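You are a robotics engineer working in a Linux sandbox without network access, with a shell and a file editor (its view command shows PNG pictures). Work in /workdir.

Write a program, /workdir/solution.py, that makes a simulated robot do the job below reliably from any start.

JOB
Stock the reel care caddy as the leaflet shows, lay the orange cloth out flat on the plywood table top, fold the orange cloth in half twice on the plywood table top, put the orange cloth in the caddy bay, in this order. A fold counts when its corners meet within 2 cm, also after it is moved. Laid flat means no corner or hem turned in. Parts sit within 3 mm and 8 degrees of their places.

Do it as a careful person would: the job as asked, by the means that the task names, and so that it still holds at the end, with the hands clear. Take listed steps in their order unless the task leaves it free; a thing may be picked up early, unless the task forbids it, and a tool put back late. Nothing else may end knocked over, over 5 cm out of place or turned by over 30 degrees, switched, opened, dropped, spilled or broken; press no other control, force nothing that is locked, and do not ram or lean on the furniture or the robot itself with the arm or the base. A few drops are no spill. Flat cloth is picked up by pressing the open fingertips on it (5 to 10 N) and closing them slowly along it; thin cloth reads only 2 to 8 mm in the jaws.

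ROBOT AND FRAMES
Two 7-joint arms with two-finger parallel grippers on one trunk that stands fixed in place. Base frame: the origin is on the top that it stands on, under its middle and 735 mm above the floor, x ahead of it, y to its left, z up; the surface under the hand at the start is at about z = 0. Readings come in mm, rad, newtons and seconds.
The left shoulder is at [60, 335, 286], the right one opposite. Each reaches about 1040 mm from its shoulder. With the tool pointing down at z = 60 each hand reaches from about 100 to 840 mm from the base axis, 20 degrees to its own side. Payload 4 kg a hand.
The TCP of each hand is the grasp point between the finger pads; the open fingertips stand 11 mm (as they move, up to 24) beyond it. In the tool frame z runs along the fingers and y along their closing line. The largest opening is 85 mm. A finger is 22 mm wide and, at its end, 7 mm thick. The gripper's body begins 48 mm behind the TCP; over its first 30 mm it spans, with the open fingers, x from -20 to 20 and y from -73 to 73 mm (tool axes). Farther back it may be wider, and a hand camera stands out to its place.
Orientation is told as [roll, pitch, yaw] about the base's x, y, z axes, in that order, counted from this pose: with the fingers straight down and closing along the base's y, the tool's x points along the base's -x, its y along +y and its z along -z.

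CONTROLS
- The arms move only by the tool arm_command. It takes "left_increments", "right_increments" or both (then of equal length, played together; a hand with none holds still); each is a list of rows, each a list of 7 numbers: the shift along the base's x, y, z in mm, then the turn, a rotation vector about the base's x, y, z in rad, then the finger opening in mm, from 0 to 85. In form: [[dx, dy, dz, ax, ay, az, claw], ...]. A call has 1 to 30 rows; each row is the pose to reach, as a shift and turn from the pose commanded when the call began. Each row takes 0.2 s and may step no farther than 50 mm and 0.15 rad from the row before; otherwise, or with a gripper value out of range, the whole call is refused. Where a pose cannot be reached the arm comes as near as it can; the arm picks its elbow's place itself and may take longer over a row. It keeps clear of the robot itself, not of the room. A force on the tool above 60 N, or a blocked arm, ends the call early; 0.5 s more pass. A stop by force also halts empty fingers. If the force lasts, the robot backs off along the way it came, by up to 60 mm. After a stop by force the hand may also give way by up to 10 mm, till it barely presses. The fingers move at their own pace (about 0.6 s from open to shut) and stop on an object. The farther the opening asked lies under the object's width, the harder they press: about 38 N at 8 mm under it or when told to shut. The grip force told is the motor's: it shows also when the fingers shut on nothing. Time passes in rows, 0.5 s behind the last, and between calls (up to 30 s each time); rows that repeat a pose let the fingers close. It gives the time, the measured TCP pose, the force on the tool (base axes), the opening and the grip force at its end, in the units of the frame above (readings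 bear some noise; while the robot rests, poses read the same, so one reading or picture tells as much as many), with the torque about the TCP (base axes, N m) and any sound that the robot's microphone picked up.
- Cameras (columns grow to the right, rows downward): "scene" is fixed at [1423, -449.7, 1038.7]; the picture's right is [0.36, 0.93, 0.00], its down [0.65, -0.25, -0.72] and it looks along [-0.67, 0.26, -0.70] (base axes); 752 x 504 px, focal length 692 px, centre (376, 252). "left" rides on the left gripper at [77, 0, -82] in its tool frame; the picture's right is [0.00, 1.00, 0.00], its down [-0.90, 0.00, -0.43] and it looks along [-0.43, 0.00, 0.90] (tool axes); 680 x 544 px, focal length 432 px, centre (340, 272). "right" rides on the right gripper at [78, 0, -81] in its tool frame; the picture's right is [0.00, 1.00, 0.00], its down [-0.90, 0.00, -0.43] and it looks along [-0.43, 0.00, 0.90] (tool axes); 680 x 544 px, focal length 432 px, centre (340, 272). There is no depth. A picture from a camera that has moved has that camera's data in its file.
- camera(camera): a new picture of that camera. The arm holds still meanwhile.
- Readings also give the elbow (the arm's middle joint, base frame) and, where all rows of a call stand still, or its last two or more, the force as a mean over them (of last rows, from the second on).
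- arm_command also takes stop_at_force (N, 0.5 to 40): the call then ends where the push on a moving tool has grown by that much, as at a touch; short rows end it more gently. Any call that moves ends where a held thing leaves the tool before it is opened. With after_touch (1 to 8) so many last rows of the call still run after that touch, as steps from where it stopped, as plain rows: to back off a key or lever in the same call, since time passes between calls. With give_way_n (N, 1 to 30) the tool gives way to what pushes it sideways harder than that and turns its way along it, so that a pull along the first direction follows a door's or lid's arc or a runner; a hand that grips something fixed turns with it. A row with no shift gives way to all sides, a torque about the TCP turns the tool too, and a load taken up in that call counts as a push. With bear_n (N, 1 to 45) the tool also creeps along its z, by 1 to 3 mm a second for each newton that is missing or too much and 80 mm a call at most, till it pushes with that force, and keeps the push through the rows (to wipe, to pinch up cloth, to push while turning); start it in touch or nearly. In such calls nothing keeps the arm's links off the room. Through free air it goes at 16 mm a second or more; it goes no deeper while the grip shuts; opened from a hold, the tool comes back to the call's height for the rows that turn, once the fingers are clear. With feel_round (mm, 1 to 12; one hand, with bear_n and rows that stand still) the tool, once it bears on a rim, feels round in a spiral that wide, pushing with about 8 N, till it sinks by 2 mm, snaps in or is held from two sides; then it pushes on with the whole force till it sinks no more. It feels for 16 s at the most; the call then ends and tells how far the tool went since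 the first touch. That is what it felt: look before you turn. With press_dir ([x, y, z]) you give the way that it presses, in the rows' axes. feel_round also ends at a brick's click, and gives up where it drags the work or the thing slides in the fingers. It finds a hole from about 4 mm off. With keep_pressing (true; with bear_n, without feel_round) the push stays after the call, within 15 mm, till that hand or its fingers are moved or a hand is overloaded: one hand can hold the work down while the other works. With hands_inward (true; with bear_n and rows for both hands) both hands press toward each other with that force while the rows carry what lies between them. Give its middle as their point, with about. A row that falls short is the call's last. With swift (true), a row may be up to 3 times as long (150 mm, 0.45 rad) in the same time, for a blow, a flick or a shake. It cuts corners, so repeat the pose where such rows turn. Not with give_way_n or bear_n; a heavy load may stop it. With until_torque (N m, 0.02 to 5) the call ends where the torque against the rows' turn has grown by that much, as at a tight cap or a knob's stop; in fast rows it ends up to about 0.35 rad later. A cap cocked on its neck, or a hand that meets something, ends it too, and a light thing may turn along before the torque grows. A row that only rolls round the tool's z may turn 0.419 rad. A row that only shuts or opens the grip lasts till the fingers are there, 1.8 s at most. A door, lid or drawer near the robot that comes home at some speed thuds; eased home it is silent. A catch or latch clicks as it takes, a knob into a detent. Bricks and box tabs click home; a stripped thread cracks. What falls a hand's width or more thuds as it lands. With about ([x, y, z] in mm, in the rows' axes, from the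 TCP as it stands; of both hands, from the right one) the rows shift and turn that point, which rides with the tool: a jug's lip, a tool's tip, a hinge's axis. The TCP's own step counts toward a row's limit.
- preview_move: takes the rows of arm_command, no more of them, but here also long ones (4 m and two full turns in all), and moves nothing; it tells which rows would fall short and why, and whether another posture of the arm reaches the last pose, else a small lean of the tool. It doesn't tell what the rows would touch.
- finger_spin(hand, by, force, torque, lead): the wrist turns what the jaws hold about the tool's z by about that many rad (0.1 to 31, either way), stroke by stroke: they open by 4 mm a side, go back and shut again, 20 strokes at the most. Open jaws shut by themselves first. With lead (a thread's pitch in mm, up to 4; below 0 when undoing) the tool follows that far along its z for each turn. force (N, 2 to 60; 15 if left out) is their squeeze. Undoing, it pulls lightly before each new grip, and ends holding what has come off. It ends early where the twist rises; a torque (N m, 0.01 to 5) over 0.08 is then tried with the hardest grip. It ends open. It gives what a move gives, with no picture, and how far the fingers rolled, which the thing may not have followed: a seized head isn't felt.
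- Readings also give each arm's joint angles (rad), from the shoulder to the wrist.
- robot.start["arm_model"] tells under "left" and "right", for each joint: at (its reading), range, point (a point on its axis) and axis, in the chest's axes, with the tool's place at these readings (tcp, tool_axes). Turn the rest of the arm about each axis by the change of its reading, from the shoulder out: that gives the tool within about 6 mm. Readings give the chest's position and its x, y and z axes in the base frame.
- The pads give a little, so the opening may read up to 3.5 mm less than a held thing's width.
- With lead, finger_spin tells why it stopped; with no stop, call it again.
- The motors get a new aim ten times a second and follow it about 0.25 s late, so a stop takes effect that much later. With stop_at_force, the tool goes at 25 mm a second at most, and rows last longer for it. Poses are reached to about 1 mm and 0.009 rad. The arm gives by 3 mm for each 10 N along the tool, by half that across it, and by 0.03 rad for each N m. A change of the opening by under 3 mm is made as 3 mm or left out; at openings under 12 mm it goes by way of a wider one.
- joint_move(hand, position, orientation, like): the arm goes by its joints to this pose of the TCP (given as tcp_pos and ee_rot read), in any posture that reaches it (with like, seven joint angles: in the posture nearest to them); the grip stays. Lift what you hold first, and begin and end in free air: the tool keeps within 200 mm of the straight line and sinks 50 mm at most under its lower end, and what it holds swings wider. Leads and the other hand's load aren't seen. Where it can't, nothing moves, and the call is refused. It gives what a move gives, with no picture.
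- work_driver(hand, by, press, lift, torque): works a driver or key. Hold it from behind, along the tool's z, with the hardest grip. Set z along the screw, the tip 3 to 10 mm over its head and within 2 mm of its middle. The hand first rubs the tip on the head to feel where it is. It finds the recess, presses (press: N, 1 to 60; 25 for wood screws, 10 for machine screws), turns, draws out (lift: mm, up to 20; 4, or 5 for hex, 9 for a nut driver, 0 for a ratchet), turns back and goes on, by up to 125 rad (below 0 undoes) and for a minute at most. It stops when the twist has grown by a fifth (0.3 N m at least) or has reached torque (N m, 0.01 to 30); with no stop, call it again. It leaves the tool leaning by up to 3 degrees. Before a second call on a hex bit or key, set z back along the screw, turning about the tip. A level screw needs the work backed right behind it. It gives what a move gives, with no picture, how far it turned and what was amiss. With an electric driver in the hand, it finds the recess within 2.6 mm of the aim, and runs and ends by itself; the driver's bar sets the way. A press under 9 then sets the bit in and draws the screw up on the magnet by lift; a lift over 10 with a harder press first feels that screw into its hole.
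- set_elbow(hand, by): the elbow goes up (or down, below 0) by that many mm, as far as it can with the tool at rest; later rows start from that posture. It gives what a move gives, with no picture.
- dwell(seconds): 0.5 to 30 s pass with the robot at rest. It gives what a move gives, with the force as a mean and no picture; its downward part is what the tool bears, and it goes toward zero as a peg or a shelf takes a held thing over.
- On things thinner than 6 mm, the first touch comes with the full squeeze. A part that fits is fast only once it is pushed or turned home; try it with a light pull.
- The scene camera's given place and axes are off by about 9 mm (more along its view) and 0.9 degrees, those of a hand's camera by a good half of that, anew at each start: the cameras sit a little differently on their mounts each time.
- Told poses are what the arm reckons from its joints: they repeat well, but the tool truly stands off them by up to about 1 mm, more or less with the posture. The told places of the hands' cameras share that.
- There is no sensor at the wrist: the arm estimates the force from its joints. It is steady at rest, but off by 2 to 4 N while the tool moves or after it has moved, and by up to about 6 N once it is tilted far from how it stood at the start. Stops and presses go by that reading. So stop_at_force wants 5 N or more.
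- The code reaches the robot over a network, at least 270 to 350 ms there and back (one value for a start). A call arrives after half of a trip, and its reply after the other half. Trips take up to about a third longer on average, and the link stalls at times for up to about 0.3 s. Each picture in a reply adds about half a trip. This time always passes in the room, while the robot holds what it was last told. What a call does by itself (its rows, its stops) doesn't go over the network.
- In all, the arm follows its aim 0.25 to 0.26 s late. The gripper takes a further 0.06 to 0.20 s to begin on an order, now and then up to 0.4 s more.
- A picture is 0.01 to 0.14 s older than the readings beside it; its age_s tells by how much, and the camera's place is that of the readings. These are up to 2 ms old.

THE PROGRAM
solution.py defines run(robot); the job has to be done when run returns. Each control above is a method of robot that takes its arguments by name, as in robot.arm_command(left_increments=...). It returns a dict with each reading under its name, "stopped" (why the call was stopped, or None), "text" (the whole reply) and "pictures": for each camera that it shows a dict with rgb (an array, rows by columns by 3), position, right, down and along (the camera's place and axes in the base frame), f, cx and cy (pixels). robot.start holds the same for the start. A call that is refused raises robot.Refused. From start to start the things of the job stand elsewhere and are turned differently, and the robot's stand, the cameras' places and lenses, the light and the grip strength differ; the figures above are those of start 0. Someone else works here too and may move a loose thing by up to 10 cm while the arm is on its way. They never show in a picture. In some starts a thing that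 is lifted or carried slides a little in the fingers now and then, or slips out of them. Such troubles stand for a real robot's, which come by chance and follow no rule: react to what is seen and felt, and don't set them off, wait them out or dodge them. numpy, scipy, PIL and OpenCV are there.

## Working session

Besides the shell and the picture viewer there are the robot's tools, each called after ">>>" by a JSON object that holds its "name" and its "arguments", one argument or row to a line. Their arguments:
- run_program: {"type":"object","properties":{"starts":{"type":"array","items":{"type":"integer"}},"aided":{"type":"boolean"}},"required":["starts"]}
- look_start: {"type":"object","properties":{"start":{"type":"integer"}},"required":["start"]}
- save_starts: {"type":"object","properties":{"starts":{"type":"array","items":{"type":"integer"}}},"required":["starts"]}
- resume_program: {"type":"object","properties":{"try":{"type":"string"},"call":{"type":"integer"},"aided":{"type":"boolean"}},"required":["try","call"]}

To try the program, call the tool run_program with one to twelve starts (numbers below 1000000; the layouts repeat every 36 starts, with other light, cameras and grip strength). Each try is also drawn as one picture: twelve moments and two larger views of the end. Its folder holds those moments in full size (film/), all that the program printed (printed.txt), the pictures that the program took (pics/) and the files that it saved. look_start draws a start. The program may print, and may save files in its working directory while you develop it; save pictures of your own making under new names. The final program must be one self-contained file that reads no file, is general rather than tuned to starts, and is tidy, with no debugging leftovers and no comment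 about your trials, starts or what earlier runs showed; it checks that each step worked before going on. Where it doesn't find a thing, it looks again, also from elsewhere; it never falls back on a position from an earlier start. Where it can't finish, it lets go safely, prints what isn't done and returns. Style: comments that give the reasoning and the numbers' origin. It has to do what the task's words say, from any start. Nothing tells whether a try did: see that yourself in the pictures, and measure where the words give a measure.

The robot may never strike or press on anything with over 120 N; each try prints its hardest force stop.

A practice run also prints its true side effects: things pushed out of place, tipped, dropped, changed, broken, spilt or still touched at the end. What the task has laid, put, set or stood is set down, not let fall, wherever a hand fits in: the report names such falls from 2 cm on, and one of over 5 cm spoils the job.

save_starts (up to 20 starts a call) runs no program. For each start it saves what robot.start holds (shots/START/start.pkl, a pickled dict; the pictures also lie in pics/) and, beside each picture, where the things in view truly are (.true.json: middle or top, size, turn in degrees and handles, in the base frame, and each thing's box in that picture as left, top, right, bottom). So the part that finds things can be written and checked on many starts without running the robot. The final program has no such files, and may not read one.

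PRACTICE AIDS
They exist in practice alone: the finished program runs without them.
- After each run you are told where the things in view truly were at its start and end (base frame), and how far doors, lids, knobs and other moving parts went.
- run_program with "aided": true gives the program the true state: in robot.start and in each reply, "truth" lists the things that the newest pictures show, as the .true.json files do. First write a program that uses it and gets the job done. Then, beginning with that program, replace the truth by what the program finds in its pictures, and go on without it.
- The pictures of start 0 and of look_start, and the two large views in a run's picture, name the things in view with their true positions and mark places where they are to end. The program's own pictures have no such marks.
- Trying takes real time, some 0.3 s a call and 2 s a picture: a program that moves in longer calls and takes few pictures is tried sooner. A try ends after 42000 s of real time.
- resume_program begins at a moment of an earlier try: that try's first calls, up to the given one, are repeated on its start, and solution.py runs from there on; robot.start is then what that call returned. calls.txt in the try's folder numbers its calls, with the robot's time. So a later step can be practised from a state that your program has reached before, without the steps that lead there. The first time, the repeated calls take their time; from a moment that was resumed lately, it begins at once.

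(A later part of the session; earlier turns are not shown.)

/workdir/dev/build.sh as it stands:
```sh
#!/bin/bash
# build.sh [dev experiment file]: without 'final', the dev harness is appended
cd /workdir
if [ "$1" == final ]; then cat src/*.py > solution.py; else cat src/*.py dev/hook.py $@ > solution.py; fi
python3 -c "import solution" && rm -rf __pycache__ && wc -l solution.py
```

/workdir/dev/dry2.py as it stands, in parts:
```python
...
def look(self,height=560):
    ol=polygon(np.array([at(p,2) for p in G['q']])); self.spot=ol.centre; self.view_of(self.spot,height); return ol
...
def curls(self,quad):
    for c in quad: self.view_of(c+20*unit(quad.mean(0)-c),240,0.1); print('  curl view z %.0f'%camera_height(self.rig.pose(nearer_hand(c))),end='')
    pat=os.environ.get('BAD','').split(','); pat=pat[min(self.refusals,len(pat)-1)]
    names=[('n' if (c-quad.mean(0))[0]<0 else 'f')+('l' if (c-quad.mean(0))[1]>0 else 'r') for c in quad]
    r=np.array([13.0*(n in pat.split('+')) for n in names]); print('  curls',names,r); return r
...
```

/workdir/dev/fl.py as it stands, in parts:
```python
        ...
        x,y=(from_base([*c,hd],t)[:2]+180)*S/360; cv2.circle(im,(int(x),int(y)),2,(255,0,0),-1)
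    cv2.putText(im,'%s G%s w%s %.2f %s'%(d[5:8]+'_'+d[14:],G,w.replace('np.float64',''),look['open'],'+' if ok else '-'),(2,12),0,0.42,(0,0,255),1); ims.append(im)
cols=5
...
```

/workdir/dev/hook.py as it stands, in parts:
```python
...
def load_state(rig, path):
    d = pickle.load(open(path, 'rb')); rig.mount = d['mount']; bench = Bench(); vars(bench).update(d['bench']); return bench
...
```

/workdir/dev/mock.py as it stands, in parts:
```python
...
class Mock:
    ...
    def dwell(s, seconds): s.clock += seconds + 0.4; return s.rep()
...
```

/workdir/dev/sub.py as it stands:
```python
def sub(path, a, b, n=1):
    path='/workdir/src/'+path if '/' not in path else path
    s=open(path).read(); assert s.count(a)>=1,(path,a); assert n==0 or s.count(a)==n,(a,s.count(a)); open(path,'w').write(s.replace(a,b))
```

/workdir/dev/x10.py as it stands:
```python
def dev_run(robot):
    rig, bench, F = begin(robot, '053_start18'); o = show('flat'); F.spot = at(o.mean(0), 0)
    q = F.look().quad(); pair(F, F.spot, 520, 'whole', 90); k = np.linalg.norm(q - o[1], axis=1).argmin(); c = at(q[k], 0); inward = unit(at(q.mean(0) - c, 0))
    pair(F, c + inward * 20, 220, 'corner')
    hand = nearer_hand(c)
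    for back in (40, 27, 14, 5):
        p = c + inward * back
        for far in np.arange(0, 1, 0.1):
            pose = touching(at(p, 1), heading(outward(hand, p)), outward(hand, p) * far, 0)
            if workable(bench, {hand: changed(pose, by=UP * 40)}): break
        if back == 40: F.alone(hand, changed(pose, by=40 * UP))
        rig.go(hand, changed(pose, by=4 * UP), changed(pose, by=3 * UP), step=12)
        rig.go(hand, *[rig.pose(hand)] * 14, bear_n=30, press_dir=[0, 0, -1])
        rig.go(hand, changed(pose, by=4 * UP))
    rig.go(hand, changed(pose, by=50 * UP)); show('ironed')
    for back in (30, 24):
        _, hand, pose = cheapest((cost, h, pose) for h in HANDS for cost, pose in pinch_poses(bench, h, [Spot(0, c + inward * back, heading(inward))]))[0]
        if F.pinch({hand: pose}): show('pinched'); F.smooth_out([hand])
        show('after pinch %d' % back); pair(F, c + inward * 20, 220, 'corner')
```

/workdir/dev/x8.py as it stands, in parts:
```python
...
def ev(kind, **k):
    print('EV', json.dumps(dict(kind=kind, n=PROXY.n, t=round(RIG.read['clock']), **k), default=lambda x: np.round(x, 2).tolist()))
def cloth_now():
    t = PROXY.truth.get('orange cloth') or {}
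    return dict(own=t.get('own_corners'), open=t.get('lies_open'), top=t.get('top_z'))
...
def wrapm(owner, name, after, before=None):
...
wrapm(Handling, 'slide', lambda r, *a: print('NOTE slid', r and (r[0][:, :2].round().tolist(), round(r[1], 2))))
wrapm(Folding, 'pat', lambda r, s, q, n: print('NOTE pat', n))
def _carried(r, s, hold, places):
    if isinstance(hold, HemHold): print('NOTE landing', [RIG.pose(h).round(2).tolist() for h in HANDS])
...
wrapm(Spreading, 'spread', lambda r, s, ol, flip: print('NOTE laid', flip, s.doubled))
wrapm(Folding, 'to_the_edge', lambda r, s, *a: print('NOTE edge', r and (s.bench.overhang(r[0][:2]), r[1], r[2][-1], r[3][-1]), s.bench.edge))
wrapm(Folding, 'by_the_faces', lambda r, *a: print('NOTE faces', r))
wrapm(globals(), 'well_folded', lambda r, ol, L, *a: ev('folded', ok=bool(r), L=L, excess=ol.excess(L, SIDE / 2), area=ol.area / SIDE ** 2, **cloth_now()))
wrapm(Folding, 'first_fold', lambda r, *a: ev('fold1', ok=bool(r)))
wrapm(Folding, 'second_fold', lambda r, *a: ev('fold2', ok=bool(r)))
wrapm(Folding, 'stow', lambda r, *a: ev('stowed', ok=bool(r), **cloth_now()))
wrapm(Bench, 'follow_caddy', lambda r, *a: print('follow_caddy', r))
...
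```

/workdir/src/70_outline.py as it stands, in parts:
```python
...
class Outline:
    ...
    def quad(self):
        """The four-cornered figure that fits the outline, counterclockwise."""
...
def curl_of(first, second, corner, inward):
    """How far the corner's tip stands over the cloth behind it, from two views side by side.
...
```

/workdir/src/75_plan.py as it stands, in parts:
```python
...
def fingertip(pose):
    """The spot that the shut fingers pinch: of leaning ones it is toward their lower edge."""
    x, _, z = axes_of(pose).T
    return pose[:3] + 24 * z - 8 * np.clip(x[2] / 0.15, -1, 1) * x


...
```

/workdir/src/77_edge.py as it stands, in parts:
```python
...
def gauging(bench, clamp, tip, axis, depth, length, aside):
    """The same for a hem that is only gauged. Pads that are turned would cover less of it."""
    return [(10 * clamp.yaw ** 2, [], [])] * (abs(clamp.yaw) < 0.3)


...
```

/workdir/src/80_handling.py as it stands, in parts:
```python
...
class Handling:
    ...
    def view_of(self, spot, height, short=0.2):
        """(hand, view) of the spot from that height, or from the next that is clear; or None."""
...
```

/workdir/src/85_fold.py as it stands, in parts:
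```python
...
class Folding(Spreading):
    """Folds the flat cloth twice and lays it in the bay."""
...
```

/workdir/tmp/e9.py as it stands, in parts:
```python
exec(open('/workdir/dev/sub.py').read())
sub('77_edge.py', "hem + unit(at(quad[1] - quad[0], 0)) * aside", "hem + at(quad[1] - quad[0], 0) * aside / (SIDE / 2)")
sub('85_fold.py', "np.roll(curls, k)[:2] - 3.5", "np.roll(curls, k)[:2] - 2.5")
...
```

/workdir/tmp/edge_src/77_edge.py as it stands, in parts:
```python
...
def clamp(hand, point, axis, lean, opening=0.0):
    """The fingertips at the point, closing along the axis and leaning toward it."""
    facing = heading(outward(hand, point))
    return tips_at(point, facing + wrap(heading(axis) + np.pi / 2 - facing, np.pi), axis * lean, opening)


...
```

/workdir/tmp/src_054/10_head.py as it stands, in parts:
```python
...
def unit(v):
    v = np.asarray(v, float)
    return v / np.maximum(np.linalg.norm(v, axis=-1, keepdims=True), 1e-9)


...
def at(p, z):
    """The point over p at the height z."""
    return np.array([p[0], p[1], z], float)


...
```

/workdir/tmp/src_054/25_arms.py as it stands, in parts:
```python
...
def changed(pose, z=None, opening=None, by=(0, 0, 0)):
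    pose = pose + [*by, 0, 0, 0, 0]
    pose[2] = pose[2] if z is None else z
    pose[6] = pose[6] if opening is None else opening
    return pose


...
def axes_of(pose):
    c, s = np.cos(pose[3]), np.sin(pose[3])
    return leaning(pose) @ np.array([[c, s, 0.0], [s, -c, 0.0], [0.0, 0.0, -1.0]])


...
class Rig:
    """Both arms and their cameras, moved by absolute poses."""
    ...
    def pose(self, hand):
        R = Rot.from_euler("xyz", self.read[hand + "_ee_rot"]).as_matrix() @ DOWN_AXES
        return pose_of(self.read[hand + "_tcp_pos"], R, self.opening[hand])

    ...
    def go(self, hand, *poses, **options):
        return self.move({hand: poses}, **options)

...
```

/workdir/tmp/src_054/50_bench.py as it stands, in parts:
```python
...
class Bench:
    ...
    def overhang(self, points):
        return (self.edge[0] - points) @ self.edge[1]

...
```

```bash
cd /workdir; python3 - <<'E'
exec(open('/workdir/dev/sub.py').read())
sub('77_edge.py', "[(10 * clamp.yaw ** 2, [], [])] * (abs(clamp.yaw) < 0.3)", "[(10 * clamp.yaw ** 2, [], [])] if abs(clamp.yaw) < 0.3 else []")
E
cat dev/f1.py | head -40; python3 dev/f1.py '05[0-3]_start*' '04[5-9]_start*' | cut -c1-190
```

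```text
"""each first fold: corner heights when flat, by layer; which hem of the last spread became the lower layer; gaps"""
import sys,json,glob,re,numpy as np
rows=[]
for d in sorted(glob.glob('/workdir/runs/04[5-9]_*')+glob.glob('/workdir/runs/05*')):
    flat=None; held=None; lands=[]; lane=None; pend=None; ns=0; sw=0
    for l in open(d+'/log.txt'):
        if l.startswith('NOTE spread'):
            m=re.search(r'middle=array\(\[([^\]]*)\].*trail=array\(\[([^\]]*)\]',l); pend=[np.array(eval('['+g+']'))[:2] for g in m.groups()]; ns+=1; sw=0
        if l.startswith('NOTE sweep'): sw+=1
        if not l.startswith('EV '): continue
        e=json.loads(l[3:]); k=e['kind']
        if k=='look' and e.get('own'):
            o=np.array(e['own'])
            if pend is not None: held=set(np.argsort((o[:,:2]-pend[0])@pend[1])[:2].tolist()); pend=None
            if e['open']>0.9: flat=o; ftop=e['top']; lands=[]; fn=e['n']
        if k=='landed' and e.get('own'): lands.append(np.array(e['own'])); ln=e['lane']
        if k=='folded' and e['L']>200 and lands and e.get('own'):
            o=np.array(e['own']); p=1 if np.linalg.norm(o[0]-o[1])<np.linalg.norm(o[0]-o[3]) else 3
            pairs=[(0,p),(2,4-p)]; A=(0,4-p); B=(p,2)
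            tr=o.mean(0)[:2]-ln[:2]; tr/=np.linalg.norm(tr)
            # lower half: the one that lay toward -trail, given that the held line turns by < 90 deg
            ax=(flat[list(A)].mean(0)-flat[list(B)].mean(0))[:2]; ax/=np.linalg.norm(ax)
            lo,up=(A,B) if ax@tr<0 else (B,A)
            if abs(ax@tr)<0.3: lo,up=(A,B) if o[list(A),2].sum()<o[list(B),2].sum() else (B,A)
            which='?' if held is None else {2:'held',0:'trail',1:'side'}[len(held&set(lo))]
            f=lambda q:[int(round((q[u,:2]-q[w,:2])@tr)) for w,u in zip(lo,up)]
            print('%4d,%4d tr%4d '%(ln[0],ln[1],np.degrees(np.arctan2(tr[1],tr[0])))+'%-7s #%d n%2d w%d %-5s flat lo%-8s up%-8s top%2d | lower short: 1st %-9s end %-9s z lo%-8s up%-8s G%s'%(d[14:].replace('start',''),fn,ns,sw,which,flat[list(lo),2].astype(int).tolist(),flat[list(up),2].astype(int).tolist(),ftop,f(lands[0]),f(o),o[list(lo),2].astype(int).tolist(),o[list(up),2].astype(int).tolist(),[int(np.linalg.norm(o[w]-o[u])) for w,u in zip(lo,up)]))
            lands=[]
 790, -70 tr  82 045_6   #114 n 0 w0 ?     flat lo[1, 1]   up[11, 10] top15 | lower short: 1st [13, -59] end [38, -4]  z lo[1, 1]   up[3, 6]   G[39, 10]
 570,-350 tr 156 046_1   #258 n 3 w0 trail flat lo[1, 1]   up[2, 3]   top15 | lower short: 1st [29, -32] end [11, 7]   z lo[2, 1]   up[1, 3]   G[14, 21]
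 570,-350 tr-166 046_1   #358 n 5 w2 held  flat lo[1, 1]   up[1, 4]   top11 | lower short: 1st [-15, -68] end [-4, -39] z lo[2, 3]   up[3, 2]   G[38, 45]
 790, -70 tr -18 046_13  #195 n 2 w0 side  flat lo[2, 1]   up[2, 2]   top11 | lower short: 1st [-114, -96] end [-7, -7]  z lo[1, 2]   up[3, 3]   G[7, 31]
 790, -70 tr -63 046_13  #346 n 6 w0 side  flat lo[1, 12]  up[1, 1]   top12 | lower short: 1st [-16, -80] end [2, 2]    z lo[1, 1]   up[2, 3]   G[2, 4]
 590,-390 tr-173 046_19  #279 n 7 w2 trail flat lo[5, 1]   up[14, 1]  top14 | lower short: 1st [-52, 14] end [-9, 4]   z lo[1, 5]   up[14, 6]  G[16, 6]
 790, -30 tr  90 046_8   #281 n 6 w2 side  flat lo[4, 1]   up[1, 1]   top13 | lower short: 1st [-43, 51] end [-4, 12]  z lo[1, 1]   up[5, 3]   G[10, 17]
 730,-130 tr   1 051_0   #241 n 3 w0 held  flat lo[6, 1]   up[1, 1]   top13 | lower short: 1st [1, 1]    end [1, -2]   z lo[1, 1]   up[4, 3]   G[3, 19]
 790,-130 tr  30 051_10  #205 n 3 w0 side  flat lo[3, 1]   up[1, 1]   top12 | lower short: 1st [-2, 0]   end [3, -1]   z lo[1, 8]   up[2, 9]   G[4, 3]
 770,-170 tr  15 051_13  #306 n10 w0 held  flat lo[1, 8]   up[6, 3]   top12 | lower short: 1st [-2, 1]   end [-1, 0]   z lo[2, 1]   up[9, 7]   G[8, 6]
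 510,-390 tr-103 051_15  #205 n 3 w0 trail flat lo[8, 3]   up[2, 1]   top 9 | lower short: 1st [31, 7]   end [35, 6]   z lo[1, 1]   up[3, 2]   G[37, 9]
 510,-390 tr-104 051_15  #378 n 7 w1 held  flat lo[2, 11]  up[1, 1]   top11 | lower short: 1st [6, 1]    end [0, 0]    z lo[1, 1]   up[3, 5]   G[3, 6]
 770,-210 tr  12 051_17  #181 n 2 w0 side  flat lo[8, 1]   up[7, 1]   top19 | lower short: 1st [26, 1]   end [20, -6]  z lo[1, 4]   up[15, 6]  G[24, 6]
 770,-190 tr  61 051_2   #208 n 4 w0 held  flat lo[15, 2]  up[10, 1]  top15 | lower short: 1st [-3, -2]  end [-1, -3]  z lo[1, 1]   up[16, 4]  G[16, 4]
 690,-170 tr  14 051_24  #342 n12 w1 held  flat lo[1, 2]   up[1, 15]  top15 | lower short: 1st [2, -5]   end [0, -5]   z lo[3, 1]   up[4, 19]  G[11, 24]
 790,-170 tr  20 051_28  #327 n11 w0 held  flat lo[10, 1]  up[1, 1]   top14 | lower short: 1st [4, 24]   end [4, 21]   z lo[1, 1]   up[4, 1]   G[12, 25]
 710,-150 tr   0 051_3   #310 n 7 w1 held  flat lo[1, 1]   up[1, 12]  top14 | lower short: 1st [5, -5]   end [3, -6]   z lo[2, 1]   up[4, 16]  G[3, 20]
 470,-490 tr-105 051_31  #267 n 6 w1 held  flat lo[1, 4]   up[1, 15]  top15 | lower short: 1st [-1, -1]  end [-1, 0]   z lo[1, 1]   up[4, 18]  G[7, 19]
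 770,-170 tr  13 051_9   #332 n12 w0 held  flat lo[9, 1]   up[26, 9]  top26 | lower short: 1st [-11, 2]  end [-9, 3]   z lo[1, 10]  up[23, 14] G[24, 6]
 770,-130 tr  26 052_0   #330 n10 w1 held  flat lo[4, 1]   up[6, 13]  top13 | lower short: 1st [1, 1]    end [-7, 1]   z lo[1, 8]   up[3, 14]  G[20, 19]
 770,-130 tr  28 052_13  #310 n 6 w0 trail flat lo[1, 2]   up[7, 1]   top16 | lower short: 1st [5, 13]   end [2, 17]   z lo[4, 11]  up[6, 1]   G[23, 46]
 510,-390 tr-105 052_15  #266 n 5 w0 held  flat lo[1, 4]   up[1, 6]   top11 | lower short: 1st [0, 0]    end [1, 0]    z lo[1, 1]   up[4, 8]   G[5, 8]
 490,-410 tr-105 052_19  #404 n11 w0 trail flat lo[11, 2]  up[4, 3]   top11 | lower short: 1st [65, 1]   end [64, 0]   z lo[4, 6]   up[3, 7]   G[64, 7]
 790, -30 tr 179 052_22  #261 n 6 w0 side  flat lo[1, 1]   up[1, 1]   top15 | lower short: 1st [-29, 12] end [-28, 10] z lo[8, 4]   up[1, 3]   G[37, 28]
 790,-110 tr 178 052_28  #220 n 2 w1 side  flat lo[6, 2]   up[14, 4]  top17 | lower short: 1st [7, -31]  end [7, -30]  z lo[1, 1]   up[17, 3]  G[34, 36]
 770,-150 tr  28 052_28  #469 n12 w3 held  flat lo[1, 5]   up[12, 1]  top12 | lower short: 1st [-2, -1]  end [-2, -2]  z lo[1, 1]   up[14, 3]  G[19, 8]
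 790, -50 tr-179 052_9   #384 n12 w0 side  flat lo[4, 2]   up[13, 9]  top13 | lower short: 1st [12, 14]  end [8, 1]    z lo[1, 1]   up[10, 12] G[17, 12]
 510,-390 tr-104 053_1   #185 n 2 w0 trail flat lo[1, 6]   up[1, 1]   top13 | lower short: 1st [32, 32]  end [29, 32]  z lo[1, 1]   up[1, 1]   G[28, 31]
 790, -30 tr 179 053_12  #268 n 6 w0 trail flat lo[1, 15]  up[14, 4]  top15 | lower short: 1st [10, 3]   end [-1, 6]   z lo[3, 1]   up[16, 7]  G[15, 9]
 810, -50 tr-178 053_14  #191 n 2 w0 held  flat lo[1, 1]   up[1, 1]   top13 | lower short: 1st [2, 0]    end [2, 1]    z lo[1, 5]   up[4, 5]   G[7, 7]
 790, -50 tr 178 053_16  #202 n 3 w0 trail flat lo[3, 13]  up[1, 1]   top13 | lower short: 1st [4, 9]    end [4, 10]   z lo[1, 1]   up[2, 4]   G[5, 11]
 790,-130 tr  31 053_18  #194 n 2 w1 trail flat lo[1, 21]  up[1, 1]   top21 | lower short: 1st [4, -1]   end [4, -1]   z lo[1, 1]   up[2, 2]   G[6, 6]
 810, -70 tr-177 053_20  #271 n 6 w0 held  flat lo[3, 1]   up[7, 4]   top11 | lower short: 1st [16, 2]   end [11, 0]   z lo[1, 1]   up[6, 6]   G[12, 5]
 790, -30 tr 178 053_21  #229 n 4 w0 trail flat lo[1, 12]  up[1, 1]   top14 | lower short: 1st [3, 11]   end [1, 5]    z lo[1, 1]   up[1, 3]   G[7, 8]
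 490,-490 tr  44 053_33  #236 n 3 w0 trail flat lo[1, 7]   up[1, 1]   top 9 | lower short: 1st [3, 23]   end [3, 2]    z lo[2, 1]   up[2, 2]   G[10, 5]
 790, -50 tr 177 053_4   #221 n 4 w0 held  flat lo[1, 1]   up[26, 1]  top26 | lower short: 1st [-10, -11] end [-11, -10] z lo[1, 3]   up[30, 1]  G[41, 13]
 790, -50 tr 176 053_4   #267 n 5 w0 trail flat lo[1, 1]   up[1, 1]   top16 | lower short: 1st [14, 92]  end [5, 62]   z lo[1, 1]   up[2, 1]   G[5, 64]
 790,-170 tr  14 053_4   #381 n 9 w0 held  flat lo[1, 1]   up[15, 4]  top15 | lower short: 1st [17, 3]   end [15, -1]  z lo[1, 1]   up[18, 4]  G[25, 4]
 770,-130 tr  30 053_7   #285 n 7 w1 side  flat lo[4, 1]   up[17, 8]  top17 | lower short: 1st [15, -2]  end [10, -2]  z lo[1, 4]   up[27, 10] G[28, 6]
 790, -90 tr-173 053_7   #423 n12 w0 held  flat lo[13, 1]  up[16, 1]  top18 | lower short: 1st [-7, -1]  end [-7, -4]  z lo[1, 3]   up[18, 3]  G[18, 45]
 770,-130 tr  28 053_8   #370 n10 w2 held  flat lo[1, 3]   up[9, 18]  top18 | lower short: 1st [17, -5]  end [11, -7]  z lo[1, 1]   up[8, 21]  G[14, 29]
```

```bash
cd /workdir; f() { SEED=$1 N=$2 BAD=$3 python3 dev/dry2.py $1 > tmp/m$1.txt 2>&1; }; (f 0 1 ""; f 15 1 nr; f 24 1 nl+fl; f 4 1 "nr+nl,") & (f 2 1 nr; f 31 1 "nr"; f 5 2 "fr+fl,";  f 1 1 "nl"); wait; for s in 0 2 4 5 24; do grep -v "tidy cpu\|__init__" tmp/m$s.txt | sed 's/np.float64//; s/array//g; s/  curl view z//g' | cut -c1-170; done
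```

```text
== 0 [445.07  -2.46   0.  ]
  edge_places cpu 0.3 sim 0 
  spread_plans cpu 5.5 sim 0 
  pinch [705.  46.] [ 728. -160.]
  laid Lane(middle=([650., -50.,   0.]), heading=(-1.5707963267948966), trail=([ 1.,  0., -0.])) False lead 0.25 awk 0.0
 240 240 240 240  curls ['nl', 'nr', 'fr', 'fl'] [0. 0. 0. 0.]
  fold_plan cpu 2.5 sim 0 -> None
  fold_plan cpu 2.3 sim 0 
  fold_plan cpu 0.2 sim 0 -> None
  fold_plan cpu 5.0 sim 0 
  fold_places cpu 8.0 sim 0 
  slide left 6 lean 0.56
  slid to [ 762.79 -101.83    0.  ] turn 0.00
  fold_plan cpu 1.7 sim 0 
  pinch [759.  37.] [ 772. -241.]
  fold lane Lane(middle=([ 770., -170.,    0.]), heading=(-1.3089969389957472), trail=([ 0.97,  0.26, -0.  ])) end [ 0.26 -0.97  0.  ]
  first_fold cpu 12.8 sim 78 
  slide right 15 lean 0.56
  slid to [ 685.1  -262.93    0.  ] turn -0.24
  clamp 0.7 right take [ 675.23 -430.01    6.41   -0.47    0.74    1.17   50.  ] u 229 loose [1.   0.02 0.  ]
  second_fold cpu 0.4 sim 46 
  edge_places cpu 1.2 sim 0 
  slide right 22 lean 0.00
  slid to [ 425.11 -344.46    0.  ] turn -1.50
  clamp 0.2 right take [ 489.65 -429.53    6.95   -0.12    0.2     1.35   50.  ] u -23 loose [ 1.09 -0.92  0.  ]
  clamp 0.1 right take [ 432.13 -429.54    6.95   -0.12    0.2     1.35   50.  ] u -23 loose [ 1.09 -0.92  0.  ]
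  stow cpu 1.9 sim 70 
steps left [] clock 246 calls 82
== 2 [444.99  -2.54  -0.  ]
  edge_places cpu 0.3 sim 0 
  spread_plans cpu 5.7 sim 0 
  pinch [685.   5.] [ 723. -197.]
  laid Lane(middle=([650., -30.,   0.]), heading=(-1.5707963267948966), trail=([ 1.,  0., -0.])) False lead 0.25 awk 0.0
 240 240 240 240  curls ['nr', 'fr', 'fl', 'nl'] [13.  0.  0.  0.]
  fold_plan cpu 0.1 sim 0 -> None
  fold_plan cpu 1.6 sim 0 
  fold_plan cpu 1.5 sim 0 
  fold_places cpu 3.6 sim 0 
  slide left 5 lean 0.49
  slid to [770.79 -53.13   0.  ] turn 0.00
  fold_plan cpu 1.2 sim 0 
  pinch [634. -37.] [903. -68.]
  fold lane Lane(middle=([ 770., -130.,    0.]), heading=(-1.0471975511965976), trail=([ 0.87,  0.5 , -0.  ])) end [ 0.5  -0.87  0.  ]
  first_fold cpu 5.4 sim 76 
  slide right 19 lean 0.57
  slid to [ 684.53 -263.46    0.  ] turn -0.51
  clamp 0.4 right take [ 685.23 -431.25    6.66   -0.31    0.52    1.28   50.  ] u 237 loose [1.   0.01 0.  ]
  second_fold cpu 0.3 sim 47 
  edge_places cpu 1.2 sim 0 
  slide right 22 lean 0.00
  slid to [ 424.38 -344.5     0.  ] turn -1.56
  clamp 0.2 right take [ 492.38 -429.73    6.95   -0.11    0.19    1.35   50.  ] u -19 loose [ 1.02 -0.99  0.  ]
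  clamp 0.1 right take [ 434.88 -429.63    6.95   -0.11    0.19    1.35   50.  ] u -19 loose [ 1.02 -0.99  0.  ]
  stow cpu 1.8 sim 70 
steps left [] clock 245 calls 82
== 4 [444.18  -1.7   -0.  ]
  edge_places cpu 0.3 sim 0 
  spread_plans cpu 1.6 sim 0 
  pinch [795. 129.] [669. -34.]
  laid Lane(middle=([650., -50.,   0.]), heading=(-1.5707963267948966), trail=([ 1.,  0., -0.])) False lead 0.25 awk 0.0
 240 240 240 240  curls ['nl', 'nr', 'fr', 'fl'] [13. 13.  0.  0.]
  fold_plan cpu 0.1 sim 0 -> None
  fold_plan cpu 0.1 sim 0 -> None
  fold_plan cpu 0.1 sim 0 -> None
  fold_plan cpu 0.1 sim 0 -> None
  fold_plan cpu 1.5 sim 0 
  fold_plan cpu 0.1 sim 0 -> None
  fold_plan cpu 1.4 sim 0 
  fold_places cpu 3.5 sim 0 
  slide left 6 lean 0.51
  slid to [774.15 -80.03   0.  ] turn -0.26
  fold_plan cpu 1.2 sim 0 
  pinch [639. -49.] [ 902. -118.]
  fold lane Lane(middle=([ 770., -130.,    0.]), heading=(-1.0471975511965976), trail=([ 0.87,  0.5 , -0.  ])) end [ 0.5  -0.87  0.  ]
  first_fold cpu 5.3 sim 78 
  slide right 19 lean 0.57
  slid to [ 683.96 -262.41    0.  ] turn -0.53
  slide right 3 lean 0.00
  slid to [ 683.96 -262.41    0.  ] turn -0.01
  slide right 3 lean 0.00
  slid to [ 683.96 -262.41    0.  ] turn -0.07
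  clamp 0.4 right take [ 684.47 -430.19    6.66   -0.31    0.52    1.28   50.  ] u 236 loose [ 1.   -0.08  0.  ]
  second_fold cpu 0.6 sim 75 
  edge_places cpu 1.2 sim 0 
  slide right 22 lean 0.00
  slid to [ 423.88 -343.68    0.  ] turn -1.56
  clamp 0.2 right take [ 490.73 -428.82    6.95   -0.12    0.2     1.35   50.  ] u -21 loose [ 0.93 -0.99  0.  ]
  clamp 0.1 right take [ 433.2  -428.77    6.95   -0.12    0.2     1.35   50.  ] u -21 loose [ 0.93 -0.99  0.  ]
  stow cpu 1.8 sim 70 
steps left [] clock 280 calls 97
== 5 [394.27  -2.53   0.  ]
  edge_places cpu 0.3 sim 0 
  spread_plans cpu 2.2 sim 0 
  pinch [732.  70.] [580. -72.]
  laid Lane(middle=([610., -70.,   0.]), heading=(-1.5707963267948966), trail=([ 1.,  0., -0.])) False lead 0.25 awk 0.0
  spread_plans cpu 4.2 sim 0 
  pinch [890.  57.] [ 897. -190.]
  laid Lane(middle=([910., -70.,   0.]), heading=(-1.5707963267948966), trail=([-1., -0.,  0.])) False lead 0.80 awk 0.1
 240 240 240 240  curls ['nr', 'fr', 'fl', 'nl'] [ 0. 13. 13.  0.]
  fold_plan cpu 0.1 sim 0 -> None
  fold_plan cpu 0.1 sim 0 -> None
  fold_plan cpu 6.2 sim 0 
  fold_plan cpu 0.1 sim 0 -> None
  fold_plan cpu 0.1 sim 0 -> None
  fold_plan cpu 2.6 sim 0 
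  fold_places cpu 9.5 sim 0 
  slide right 6 lean 0.06
  slid to [723.29 -89.51   0.  ] turn -0.13
  fold_plan cpu 0.1 sim 0 -> None
  fold_plan cpu 0.1 sim 0 -> None
  fold_plan cpu 0.1 sim 0 -> None
  fold_plan cpu 2.8 sim 0 
  fold_plan cpu 0.2 sim 0 -> None
  fold_plan cpu 3.0 sim 0 
  fold_places cpu 6.6 sim 0 
  slide right 4 lean 0.00
  slid to [723.98 -92.59   0.  ] turn -0.13
  fold_plan cpu 2.5 sim 0 
  pinch [592. -56.] [ 858. -127.]
  fold lane Lane(middle=([750., -50.,   0.]), heading=(-0.5235987755982988), trail=([ 0.5 ,  0.87, -0.  ])) end [-0.87  0.5  -0.  ]
  first_fold cpu 19.7 sim 88 
  slide right 29 lean 0.32
  slid to [ 634.84 -262.5     0.  ] turn 2.13
  clamp 0.2 right take [ 612.17 -429.88    6.84   -0.21    0.36    1.32   50.  ] u 236 loose [-1.   -0.04  0.  ]
  second_fold cpu 0.5 sim 51 
  edge_places cpu 0.9 sim 0 
  slide right 22 lean 0.00
  slid to [ 475.02 -344.35    0.  ] turn 1.59
  clamp 0.0 right take [ 406.   -428.47    6.99    0.02   -0.03    1.36   50.  ] u 81 loose [-0.94 -1.02  0.  ]
  clamp 0.1 right take [ 460.61 -429.57    6.95   -0.08    0.14    1.36   50.  ] u 81 loose [-0.94 -1.02  0.  ]
  stow cpu 1.5 sim 70 
steps left [] clock 329 calls 113
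== 24 [394.69  -3.15   0.  ]
  edge_places cpu 0.3 sim 0 
  spread_plans cpu 6.5 sim 0 
  pinch [669.   9.] [ 640. -146.]
  laid Lane(middle=([590., -50.,   0.]), heading=(-1.5707963267948966), trail=([ 1.,  0., -0.])) False lead 0.62 awk 0.2
 240 240 240 240  curls ['nr', 'fr', 'fl', 'nl'] [ 0.  0. 13. 13.]
  fold_plan cpu 1.4 sim 0 
  pinch [729.  84.] [ 727. -190.]
  fold lane Lane(middle=([ 690., -170.,    0.]), heading=(-1.3089969389957472), trail=([ 0.97,  0.26, -0.  ])) end [ 0.26 -0.97  0.  ]
  first_fold cpu 1.8 sim 60 
  slide right 11 lean 0.03
  slid to [ 694.78 -263.54    0.  ] turn -0.27
  clamp 0.7 right take [ 690.03 -431.01    6.41   -0.43    0.7     1.19   50.  ] u 294 loose [ 1.   -0.01  0.  ]
  second_fold cpu 0.4 sim 41 
  edge_places cpu 0.8 sim 0 
  slide right 28 lean 0.00
  slid to [ 334.81 -345.17    0.  ] turn -1.54
  slide right 3 lean 0.00
  slid to [ 334.81 -345.17    0.  ] turn -0.02
  clamp 0.0 right take [ 403.88 -429.12    6.99    0.01   -0.02    1.36   50.  ] u -62 loose [ 1.   -0.99  0.  ]
  clamp 0.0 right take [ 346.38 -429.14    6.99    0.01   -0.02    1.36   50.  ] u -62 loose [ 1.   -0.99  0.  ]
  stow cpu 1.6 sim 85 
steps left [] clock 238 calls 82
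```

```bash
cd /workdir; for s in 15 31 1; do grep -v "tidy cpu\|__init__\|fold_plan cpu" tmp/m$s.txt | sed 's/np.float64//; s/array//g; s/  curl view z//g' | cut -c1-170; done
```

```text
== 15 [ 313.28 -104.03   -0.79]
  edge_places cpu 0.3 sim 0 
  spread_plans cpu 14.9 sim 0 
  pinch [ 601. -307.] [ 636. -455.]
  laid Lane(middle=([ 610., -310.,    0.]), heading=(-0.7853981633974483), trail=([-0.71, -0.71,  0.  ])) False lead 0.80 awk 0.3
 240 240 240 240  curls ['nl', 'nr', 'fr', 'fl'] [ 0. 13.  0.  0.]
  pinch [ 421. -306.] [ 610. -505.]
  fold lane Lane(middle=([ 510., -390.,    0.]), heading=(-0.2617993877991494), trail=([-0.26, -0.97,  0.  ])) end [-0.97  0.26 -0.  ]
  first_fold cpu 1.0 sim 59 
  slide right 16 lean 0.00
  slid to [ 425.24 -585.4     0.  ] turn 1.08
  clamp 0.2 right take [ 320.3  -717.75    6.84   -0.92    1.13    0.77   50.  ] u 432 loose [ 0.73 -0.69  0.  ]
  second_fold cpu 0.5 sim 45 
  edge_places cpu 0.6 sim 0 
  slide right 23 lean 0.00
  slid to [ 268.68 -543.77    0.  ] turn -1.64
  clamp 0.0 right take [ 259.11 -653.12    6.99   -0.79    0.96    0.96   50.  ] u 280 loose [-0.08 -1.43  0.  ]
  clamp 0.0 right take [ 218.37 -612.25    6.99   -0.79    0.96    0.96   50.  ] u 280 loose [-0.08 -1.43  0.  ]
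  stow cpu 1.1 sim 70 
steps left [] clock 227 calls 76
== 31 [ 276.51 -209.03   -0.79]
  edge_places cpu 0.4 sim 0 
  spread_plans cpu 6.9 sim 0 
  pinch [ 448. -362.] [ 374. -548.]
  laid Lane(middle=([ 430., -530.,    0.]), heading=(-1.0471975511965976), trail=([ 0.87,  0.5 , -0.  ])) False lead 0.25 awk 0.8
 240 240 240 240  curls ['nl', 'nr', 'fr', 'fl'] [ 0. 13.  0.  0.]
  fold_places cpu 13.6 sim 0 
  slide right 4 lean 0.00
  slid to [ 555.85 -458.47    0.  ] turn -0.13
  pinch [ 505. -325.] [ 608. -585.]
  fold lane Lane(middle=([ 490., -490.,    0.]), heading=(-1.3089969389957472), trail=([ 0.97,  0.26, -0.  ])) end [-0.26  0.97 -0.  ]
  first_fold cpu 20.2 sim 76 
  slide right 29 lean 0.00
  slid to [ 361.08 -661.92    0.  ] turn 2.11
  clamp 0.4 right take [ 225.38 -763.38    6.66   -1.1     1.27    0.53   50.  ] u 378 loose [-0.72  0.7   0.  ]
  second_fold cpu 0.5 sim 51 
  edge_places cpu 3.7 sim 0 
  slide right 22 lean 0.00
  slid to [ 162.02 -578.16    0.  ] turn 1.59
  clamp 0.1 right take [  51.13 -585.99    6.99   -0.84    1.01    0.91   50.  ] u 178 loose [-1.4  -0.04  0.  ]
  clamp 0.5 right take [  92.77 -629.51    6.95   -0.74    0.89    1.03   50.  ] u 178 loose [-1.4  -0.04  0.  ]
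  stow cpu 4.4 sim 71 
steps left [] clock 254 calls 84
== 1 [ 313.51 -102.84   -0.79]
  edge_places cpu 0.3 sim 0 
  spread_plans cpu 8.0 sim 0 
  pinch [ 585. -252.] [ 439. -310.]
  laid Lane(middle=([ 530., -490.,    0.]), heading=(-0.5235987755982988), trail=([ 0.5 ,  0.87, -0.  ])) False lead 0.62 awk 0.2
 240 240 240 240  curls ['nr', 'fr', 'fl', 'nl'] [ 0.  0.  0. 13.]
  pinch [ 491. -292.] [ 722. -441.]
  fold lane Lane(middle=([ 530., -370.,    0.]), heading=(-1.0471975511965976), trail=([ 0.87,  0.5 , -0.  ])) end [ 0.5  -0.87  0.  ]
  first_fold cpu 2.1 sim 63 
  slide right 26 lean 0.00
  slid to [ 355.7 -513.3    0. ] turn -1.30
  clamp 0.0 right take [ 248.36 -639.97    6.99   -0.78    0.95    0.97   50.  ] u 320 loose [ 0.71 -0.7   0.  ]
  second_fold cpu 0.5 sim 48 
  edge_places cpu 0.5 sim 0 
  slide right 22 lean 0.00
  slid to [ 269.8  -542.67    0.  ] turn -1.58
  clamp 0.0 right take [ 259.82 -651.42    6.99   -0.8     0.98    0.94   50.  ] u 279 loose [-0.01 -1.42  0.  ]
  clamp 0.0 right take [ 218.98 -610.61    6.99   -0.8     0.98    0.94   50.  ] u 279 loose [-0.01 -1.42  0.  ]
  stow cpu 1.1 sim 69 
steps left [] clock 241 calls 82
```

```bash
cd /workdir; python3 - <<'E'
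s=open('dev/x8.py').read()
s=s.replace("wrapm(Folding, 'pat', lambda r, s, q, n: print('NOTE pat', n))\n","""def _curls(r, s, quad):
    own = np.array(cloth_now()['own']); ev('curls', seen=r, true=[own[np.linalg.norm(own - c, axis=1).argmin(), 2] for c in quad], quad=quad[:, :2])
wrapm(Handling, 'curls', _curls)
wrapm(Folding, 'ready_to_fold', lambda r, s, ol: print('NOTE ready', r and (r[1], r[3]), 'refusals', s.refusals, s.wanted))
_note = Rig.note
def note(s, reply):
    s.least = min(getattr(s, 'least', 99), reply.get('right_gripper_width', 99)); return _note(s, reply)
Rig.note = note
_th = Folding.take_hem
def take_hem(s, plan, *lim):
    RIG.least = 99; r = _th(s, plan, *lim)
    if plan[3]: print('NOTE hem', r, RIG.least); return r
    reads = [RIG.least]; x = unit(at(axes_of(plan[2][-1])[:, 0], 0)); x *= np.sign(x @ (s.spot - plan[2][-1][:3])); before = cloth_now()['own']
    for by in (7, -7):
        RIG.least = 99; _th(s, (0, plan[1], [changed(p, by=x * by) for p in plan[2]], [], []), *lim); reads.append(RIG.least)
    RIG.robot.camera(camera='scene'); own = np.array(cloth_now()['own']); gap = np.linalg.norm((own[:, None] - own)[..., :2], axis=2).max()
    ev('gauge', says=bool(r), reads=reads, gap=gap, before=before, own=own, tip=fingertip(changed(plan[2][-1], opening=0)), x=x, inward=s.bench.edge[1])
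    return gap < 24
Folding.take_hem = take_hem
def _pair(s, outline):
    q = outline.quad(); c = q[np.argmax(q @ (s.loose + s.bench.edge[1]))]; inward = unit(q.mean(0) - c); seen = s.view_of(c + 20 * inward, 240, 0.1)
    if seen:
        n = PROXY.n; here = RIG.pose(seen[0]); RIG.go(seen[0], changed(here, by=at(axes_of(here)[:, 1], 0) * 60))
        ev('top', seen=curl_of(seen[1], RIG.look(seen[0]), c, inward), first=n, corner=c, inward=inward, **cloth_now())
""")
s=s.replace("lambda r, s, *a: print('NOTE edge', r and (s.bench.overhang(r[0][:2]), r[1], r[2][-1], r[3][-1]), s.bench.edge))","lambda r, s, *a: print('NOTE edge', r and (s.bench.overhang(r[0][:2]), [(c[0], c[2][-1]) for c in r[1]]), s.bench.edge))")
s=s.replace("wrapm(Folding, 'by_the_faces', lambda r, *a: print('NOTE faces', r))\n","")
s=s.replace("ev('stowed', ok=bool(r), **cloth_now()))","ev('stowed', ok=bool(r), **cloth_now()), _pair)")
open('dev/x8.py','w').write(s)
open('dev/x10.py','w').write('''
def dev_run(robot):
    rig = Rig(robot); bench = load_state(rig, '/workdir/runs/053_start18/state_end.pkl'); rig.note(robot.dwell(seconds=0.5))
    F = Folding(rig, bench); F.spot = np.array([780., -70, 0]); done = F.look()
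    for step in (F.first_fold, F.second_fold, F.stow):
        done = step(done)
        if not done: break
    ev('done')
''')
E
dev/build.sh dev/x8.py dev/x10.py; head -3 runs/054_start18/calls.txt | cut -c1-200; head -5 runs/054_start18/printed.txt; grep -n "tidied" runs/053_start18/log.txt | cut -c1-100; sed -n 190,197p runs/053_start18/calls.txt | cut -c1-120; head -1 runs/054_start18/log.txt
```

```text
2840 solution.py
1 1.9 s arm_command
2 10.9 s joint_move
3 18.6 s joint_move
234:EV {"kind": "tidied", "n": 147, "t": 331, "says": false, "faults": [], "own": [[833.0, -79.0, 12
262:EV {"kind": "tidied", "n": 167, "t": 387, "says": false, "faults": [], "own": [[580.0, -164.0, 4
298:EV {"kind": "tidied", "n": 194, "t": 458, "says": true, "faults": [], "own": [[632.0, 91.0, 1.0]
190 450.8 s arm_command
191 453.5 s arm_command
192 454.7 s arm_command
193 458.0 s arm_command
194 458.3 s camera
195 464.2 s arm_command
196 466.0 s arm_command
197 467.6 s arm_command
  #1 460s/2r dwell {'seconds': 0.5}
```

>>> {"name": "resume_program", "arguments": {
  "try": "053_start18",
  "call": 194,
  "aided": true
}}

```text
start 18: the program ran to its end; ended at 712 s after 114 calls; force stops 0; side effects: none; picture: runs/055_start18/film.png
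truly, at the start (base frame, mm): grease jar middle [515.0, -77.0, 32.0], turned 42.0 degrees; polish jar middle [375.0, -77.0, 36.0], turned -42.0 degrees; cleaner bottle middle [445.0, -80.0, 52.0], turned 0.0 degrees; reel oil bottle middle [540.0, 8.0, 49.0], turned 57.0 degrees; swab tube middle [413.0, 6.0, 49.0], turned -19.0 degrees; wax stick middle [350.0, 3.0, 40.0], turned -57.0 degrees; graphite tube middle [477.0, 10.0, 46.0], turned 19.0 degrees; orange cloth middle [865.0, 12.0, 20.0], its own corners [[833.0, -79.0, 12.0], [878.0, -16.0, 1.0], [945.0, -4.0, 5.0], [744.0, 96.0, 1.0]], 30% lying open; plywood table top top [445.0, -2.0, 0.0], turned 0.0 degrees; caddy bay top [445.0, -28.0, 8.0], turned 0.0 degrees; caddy leaflet middle [410.0, 260.0, 133.0], turned 0.0 degrees; reel care caddy middle [445.0, -2.0, 14.0], turned 0.0 degrees
truly, at the end (base frame, mm): grease jar middle [335.0, 108.0, 32.0], turned 40.0 degrees; polish jar middle [382.0, 106.0, 36.0], turned -43.0 degrees; cleaner bottle middle [427.0, 106.0, 52.0], turned -2.0 degrees; reel oil bottle middle [466.0, 105.0, 49.0], turned 55.0 degrees; swab tube middle [502.0, 104.0, 49.0], turned -17.0 degrees; wax stick middle [533.0, 103.0, 40.0], turned 25.0 degrees; graphite tube middle [561.0, 102.0, 46.0], turned 17.0 degrees; orange cloth middle [431.0, -345.0, 4.0], its own corners [[365.0, -417.0, 9.0], [352.0, -417.0, -10.0], [346.0, -418.0, -3.0], [365.0, -419.0, 7.0]], 26% lying open; plywood table top top [445.0, -2.0, 0.0], turned 0.0 degrees; caddy bay top [439.0, -28.0, 8.0], turned -1.0 degrees; caddy leaflet middle [409.0, 260.0, 133.0], turned 0.0 degrees; grey diffuser middle [175.0, -157.0, -209.0], turned 0.0 degrees; red scrap tray middle [395.0, -97.0, -264.0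], turned 0.0 degrees
```

```bash
cd /workdir; grep "EV\|NOTE\|STOP\|Trace\|Error" runs/055_start18/log.txt | sed 's/np.float64//g; s/array//g' | cut -c1-520
```

```text
EV {"kind": "look", "n": 3, "t": 462, "area": 1.0078147762747138, "whole": true, "quad": [[611.15, -217.54], [919.19, -245.93], [944.8, 65.93], [632.85, 89.26]], "own": [[632.0, 91.0, 1.0], [618.0, -209.0, 21.0], [923.0, -240.0, 1.0], [945.0, 63.0, 1.0]], "open": 0.98, "top": 21.0}
EV {"kind": "curls", "n": 19, "t": 486, "seen": [13.0, -1.5, -1.0, -1.0], "true": [21.0, 1.0, 1.0, 1.0], "quad": [[611.15, -217.54], [919.19, -245.93], [944.8, 65.93], [632.85, 89.26]]}
NOTE ready (Lane(middle=([ 770., -190.,    0.]), heading=(-1.0471975511965976), trail=([ 0.87,  0.5 , -0.  ])), ([-0.5 ,  0.87, -0.  ])) refusals 0 [0. 0. 0.]
NOTE pinch True [2.3, 2.3] [[786.65, 68.79, 25.27, 4.85, 0.08, -0.61, 40.0], [766.66, -212.27, 24.1, 1.49, 0.01, 0.12, 40.0]]
EV {"kind": "landed", "n": 31, "t": 517, "lane": [770.0, -190.0, -1.0471975511965976], "w": [2.3, 2.3], "own": [[807.0, 19.0, 1.0], [968.0, -251.0, 1.0], [970.0, -254.0, 2.0], [813.0, 16.0, 1.0]], "open": 0.51, "top": 23.0}
EV {"kind": "landed", "n": 38, "t": 529, "lane": [770.0, -190.0, -1.0471975511965976], "w": [2.3, 2.3], "own": [[806.0, 19.0, 2.0], [968.0, -251.0, 1.0], [970.0, -256.0, 2.0], [812.0, 16.0, 2.0]], "open": 0.51, "top": 23.0}
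EV {"kind": "look", "n": 47, "t": 552, "area": 0.5185431841831426, "whole": true, "quad": [[682.45, -55.47], [833.89, -334.3], [972.52, -256.43], [814.5, 21.57]], "own": [[806.0, 18.0, 2.0], [968.0, -251.0, 1.0], [970.0, -256.0, 2.0], [813.0, 16.0, 2.0]], "open": 0.52, "top": 19.0}
EV {"kind": "folded", "n": 47, "t": 552, "ok": true, "L": 310.0, "excess": [7.3, 4.01, 9.78, -2.12, -1.76], "area": 0.5185431841831426, "own": [[806.0, 18.0, 2.0], [968.0, -251.0, 1.0], [970.0, -256.0, 2.0], [813.0, 16.0, 2.0]], "open": 0.52, "top": 19.0}
EV {"kind": "fold1", "n": 47, "t": 552, "ok": true}
NOTE slid ([[597.0, -418.0], [752.0, -418.0], [751.0, -108.0], [596.0, -108.0]], (2.64))
EV {"kind": "look", "n": 58, "t": 582, "area": 0.49464099895941727, "whole": true, "quad": [[590.96, -407.33], [747.96, -414.58], [809.76, -134.0], [659.28, -90.83]], "own": [[607.0, -408.0, 2.0], [664.0, -98.0, 1.0], [666.0, -94.0, 2.0], [603.0, -401.0, 2.0]], "open": 0.49, "top": 28.0}
NOTE edge (([14.69, 21.97]), [((1.1287687657498227), ([ 638.56, -427.04,    6.09,   -0.71,    1.04,    0.94,   50.  ]))]) (([ 547.62, -402.4 ,    0.  ]), ([-0.,  1.,  0.]))
NOTE clamped 2.0
NOTE hem True 1.6
EV {"kind": "look", "n": 70, "t": 616, "area": 0.26982310093652445, "whole": true, "quad": [[614.78, -195.16], [763.02, -252.64], [821.22, -101.33], [676.74, -43.17]], "own": [[674.0, -65.0, 13.0], [673.0, -50.0, 1.0], [676.0, -46.0, 3.0], [672.0, -64.0, 12.0]], "open": 0.28, "top": 18.0}
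EV {"kind": "folded", "n": 70, "t": 616, "ok": true, "L": 155.0, "excess": [9.14, 4.0, 7.11, 0.75, 0.11], "area": 0.26982310093652445, "own": [[674.0, -65.0, 13.0], [673.0, -50.0, 1.0], [676.0, -46.0, 3.0], [672.0, -64.0, 12.0]], "open": 0.28, "top": 18.0}
EV {"kind": "fold2", "n": 70, "t": 616, "ok": true}
EV {"kind": "top", "n": 75, "t": 624, "seen": -3.5, "first": 73, "corner": [676.74, -43.17, 2.0], "inward": [0.37, -0.93, 0.0], "own": [[674.0, -65.0, 13.0], [673.0, -50.0, 1.0], [676.0, -46.0, 3.0], [672.0, -64.0, 12.0]], "open": 0.28, "top": 18.0}
NOTE slid ([[349.0, -422.0], [504.0, -422.0], [504.0, -267.0], [349.0, -267.0]], (1.95))
EV {"kind": "look", "n": 89, "t": 661, "area": 0.27477627471383975, "whole": true, "quad": [[344.62, -417.42], [511.13, -425.1], [511.57, -264.09], [345.25, -264.5]], "own": [[365.0, -417.0, 8.0], [352.0, -417.0, -10.0], [346.0, -418.0, -3.0], [365.0, -419.0, 7.0]], "open": 0.26, "top": 18.0}
NOTE edge (([15.07, 22.56]), [((0.002806689139704757), ([ 352.1 , -428.34,    6.99,   -0.  ,    0.  ,    1.36,   50.  ])), ((0.015784159189206576), ([ 413.88, -428.41,    6.99,   -0.  ,    0.  ,    1.36,   50.  ]))]) (([ 343.53, -402.35,    0.  ]), ([ 0.,  1., -0.]))
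EV {"kind": "gauge", "n": 108, "t": 699, "says": false, "reads": [0.0, 0.0, 0.0], "gap": 19.026297590440446, "before": [[365.0, -417.0, 8.0], [352.0, -417.0, -10.0], [346.0, -418.0, -3.0], [365.0, -419.0, 7.0]], "own": [[365.0, -417.0, 9.0], [352.0, -417.0, -10.0], [346.0, -418.0, -3.0], [365.0, -419.0, 7.0]], "tip": [352.18, -404.86, 2.0], "x": [1.0, -0.0, 0.0], "inward": [0.0, 1.0, -0.0]}
NOTE hem False 0.0
EV {"kind": "stowed", "n": 114, "t": 712, "ok": false, "own": [[365.0, -417.0, 9.0], [352.0, -417.0, -10.0], [346.0, -418.0, -3.0], [365.0, -419.0, 7.0]], "open": 0.26, "top": 18.0}
EV {"kind": "done", "n": 114, "t": 712}
```

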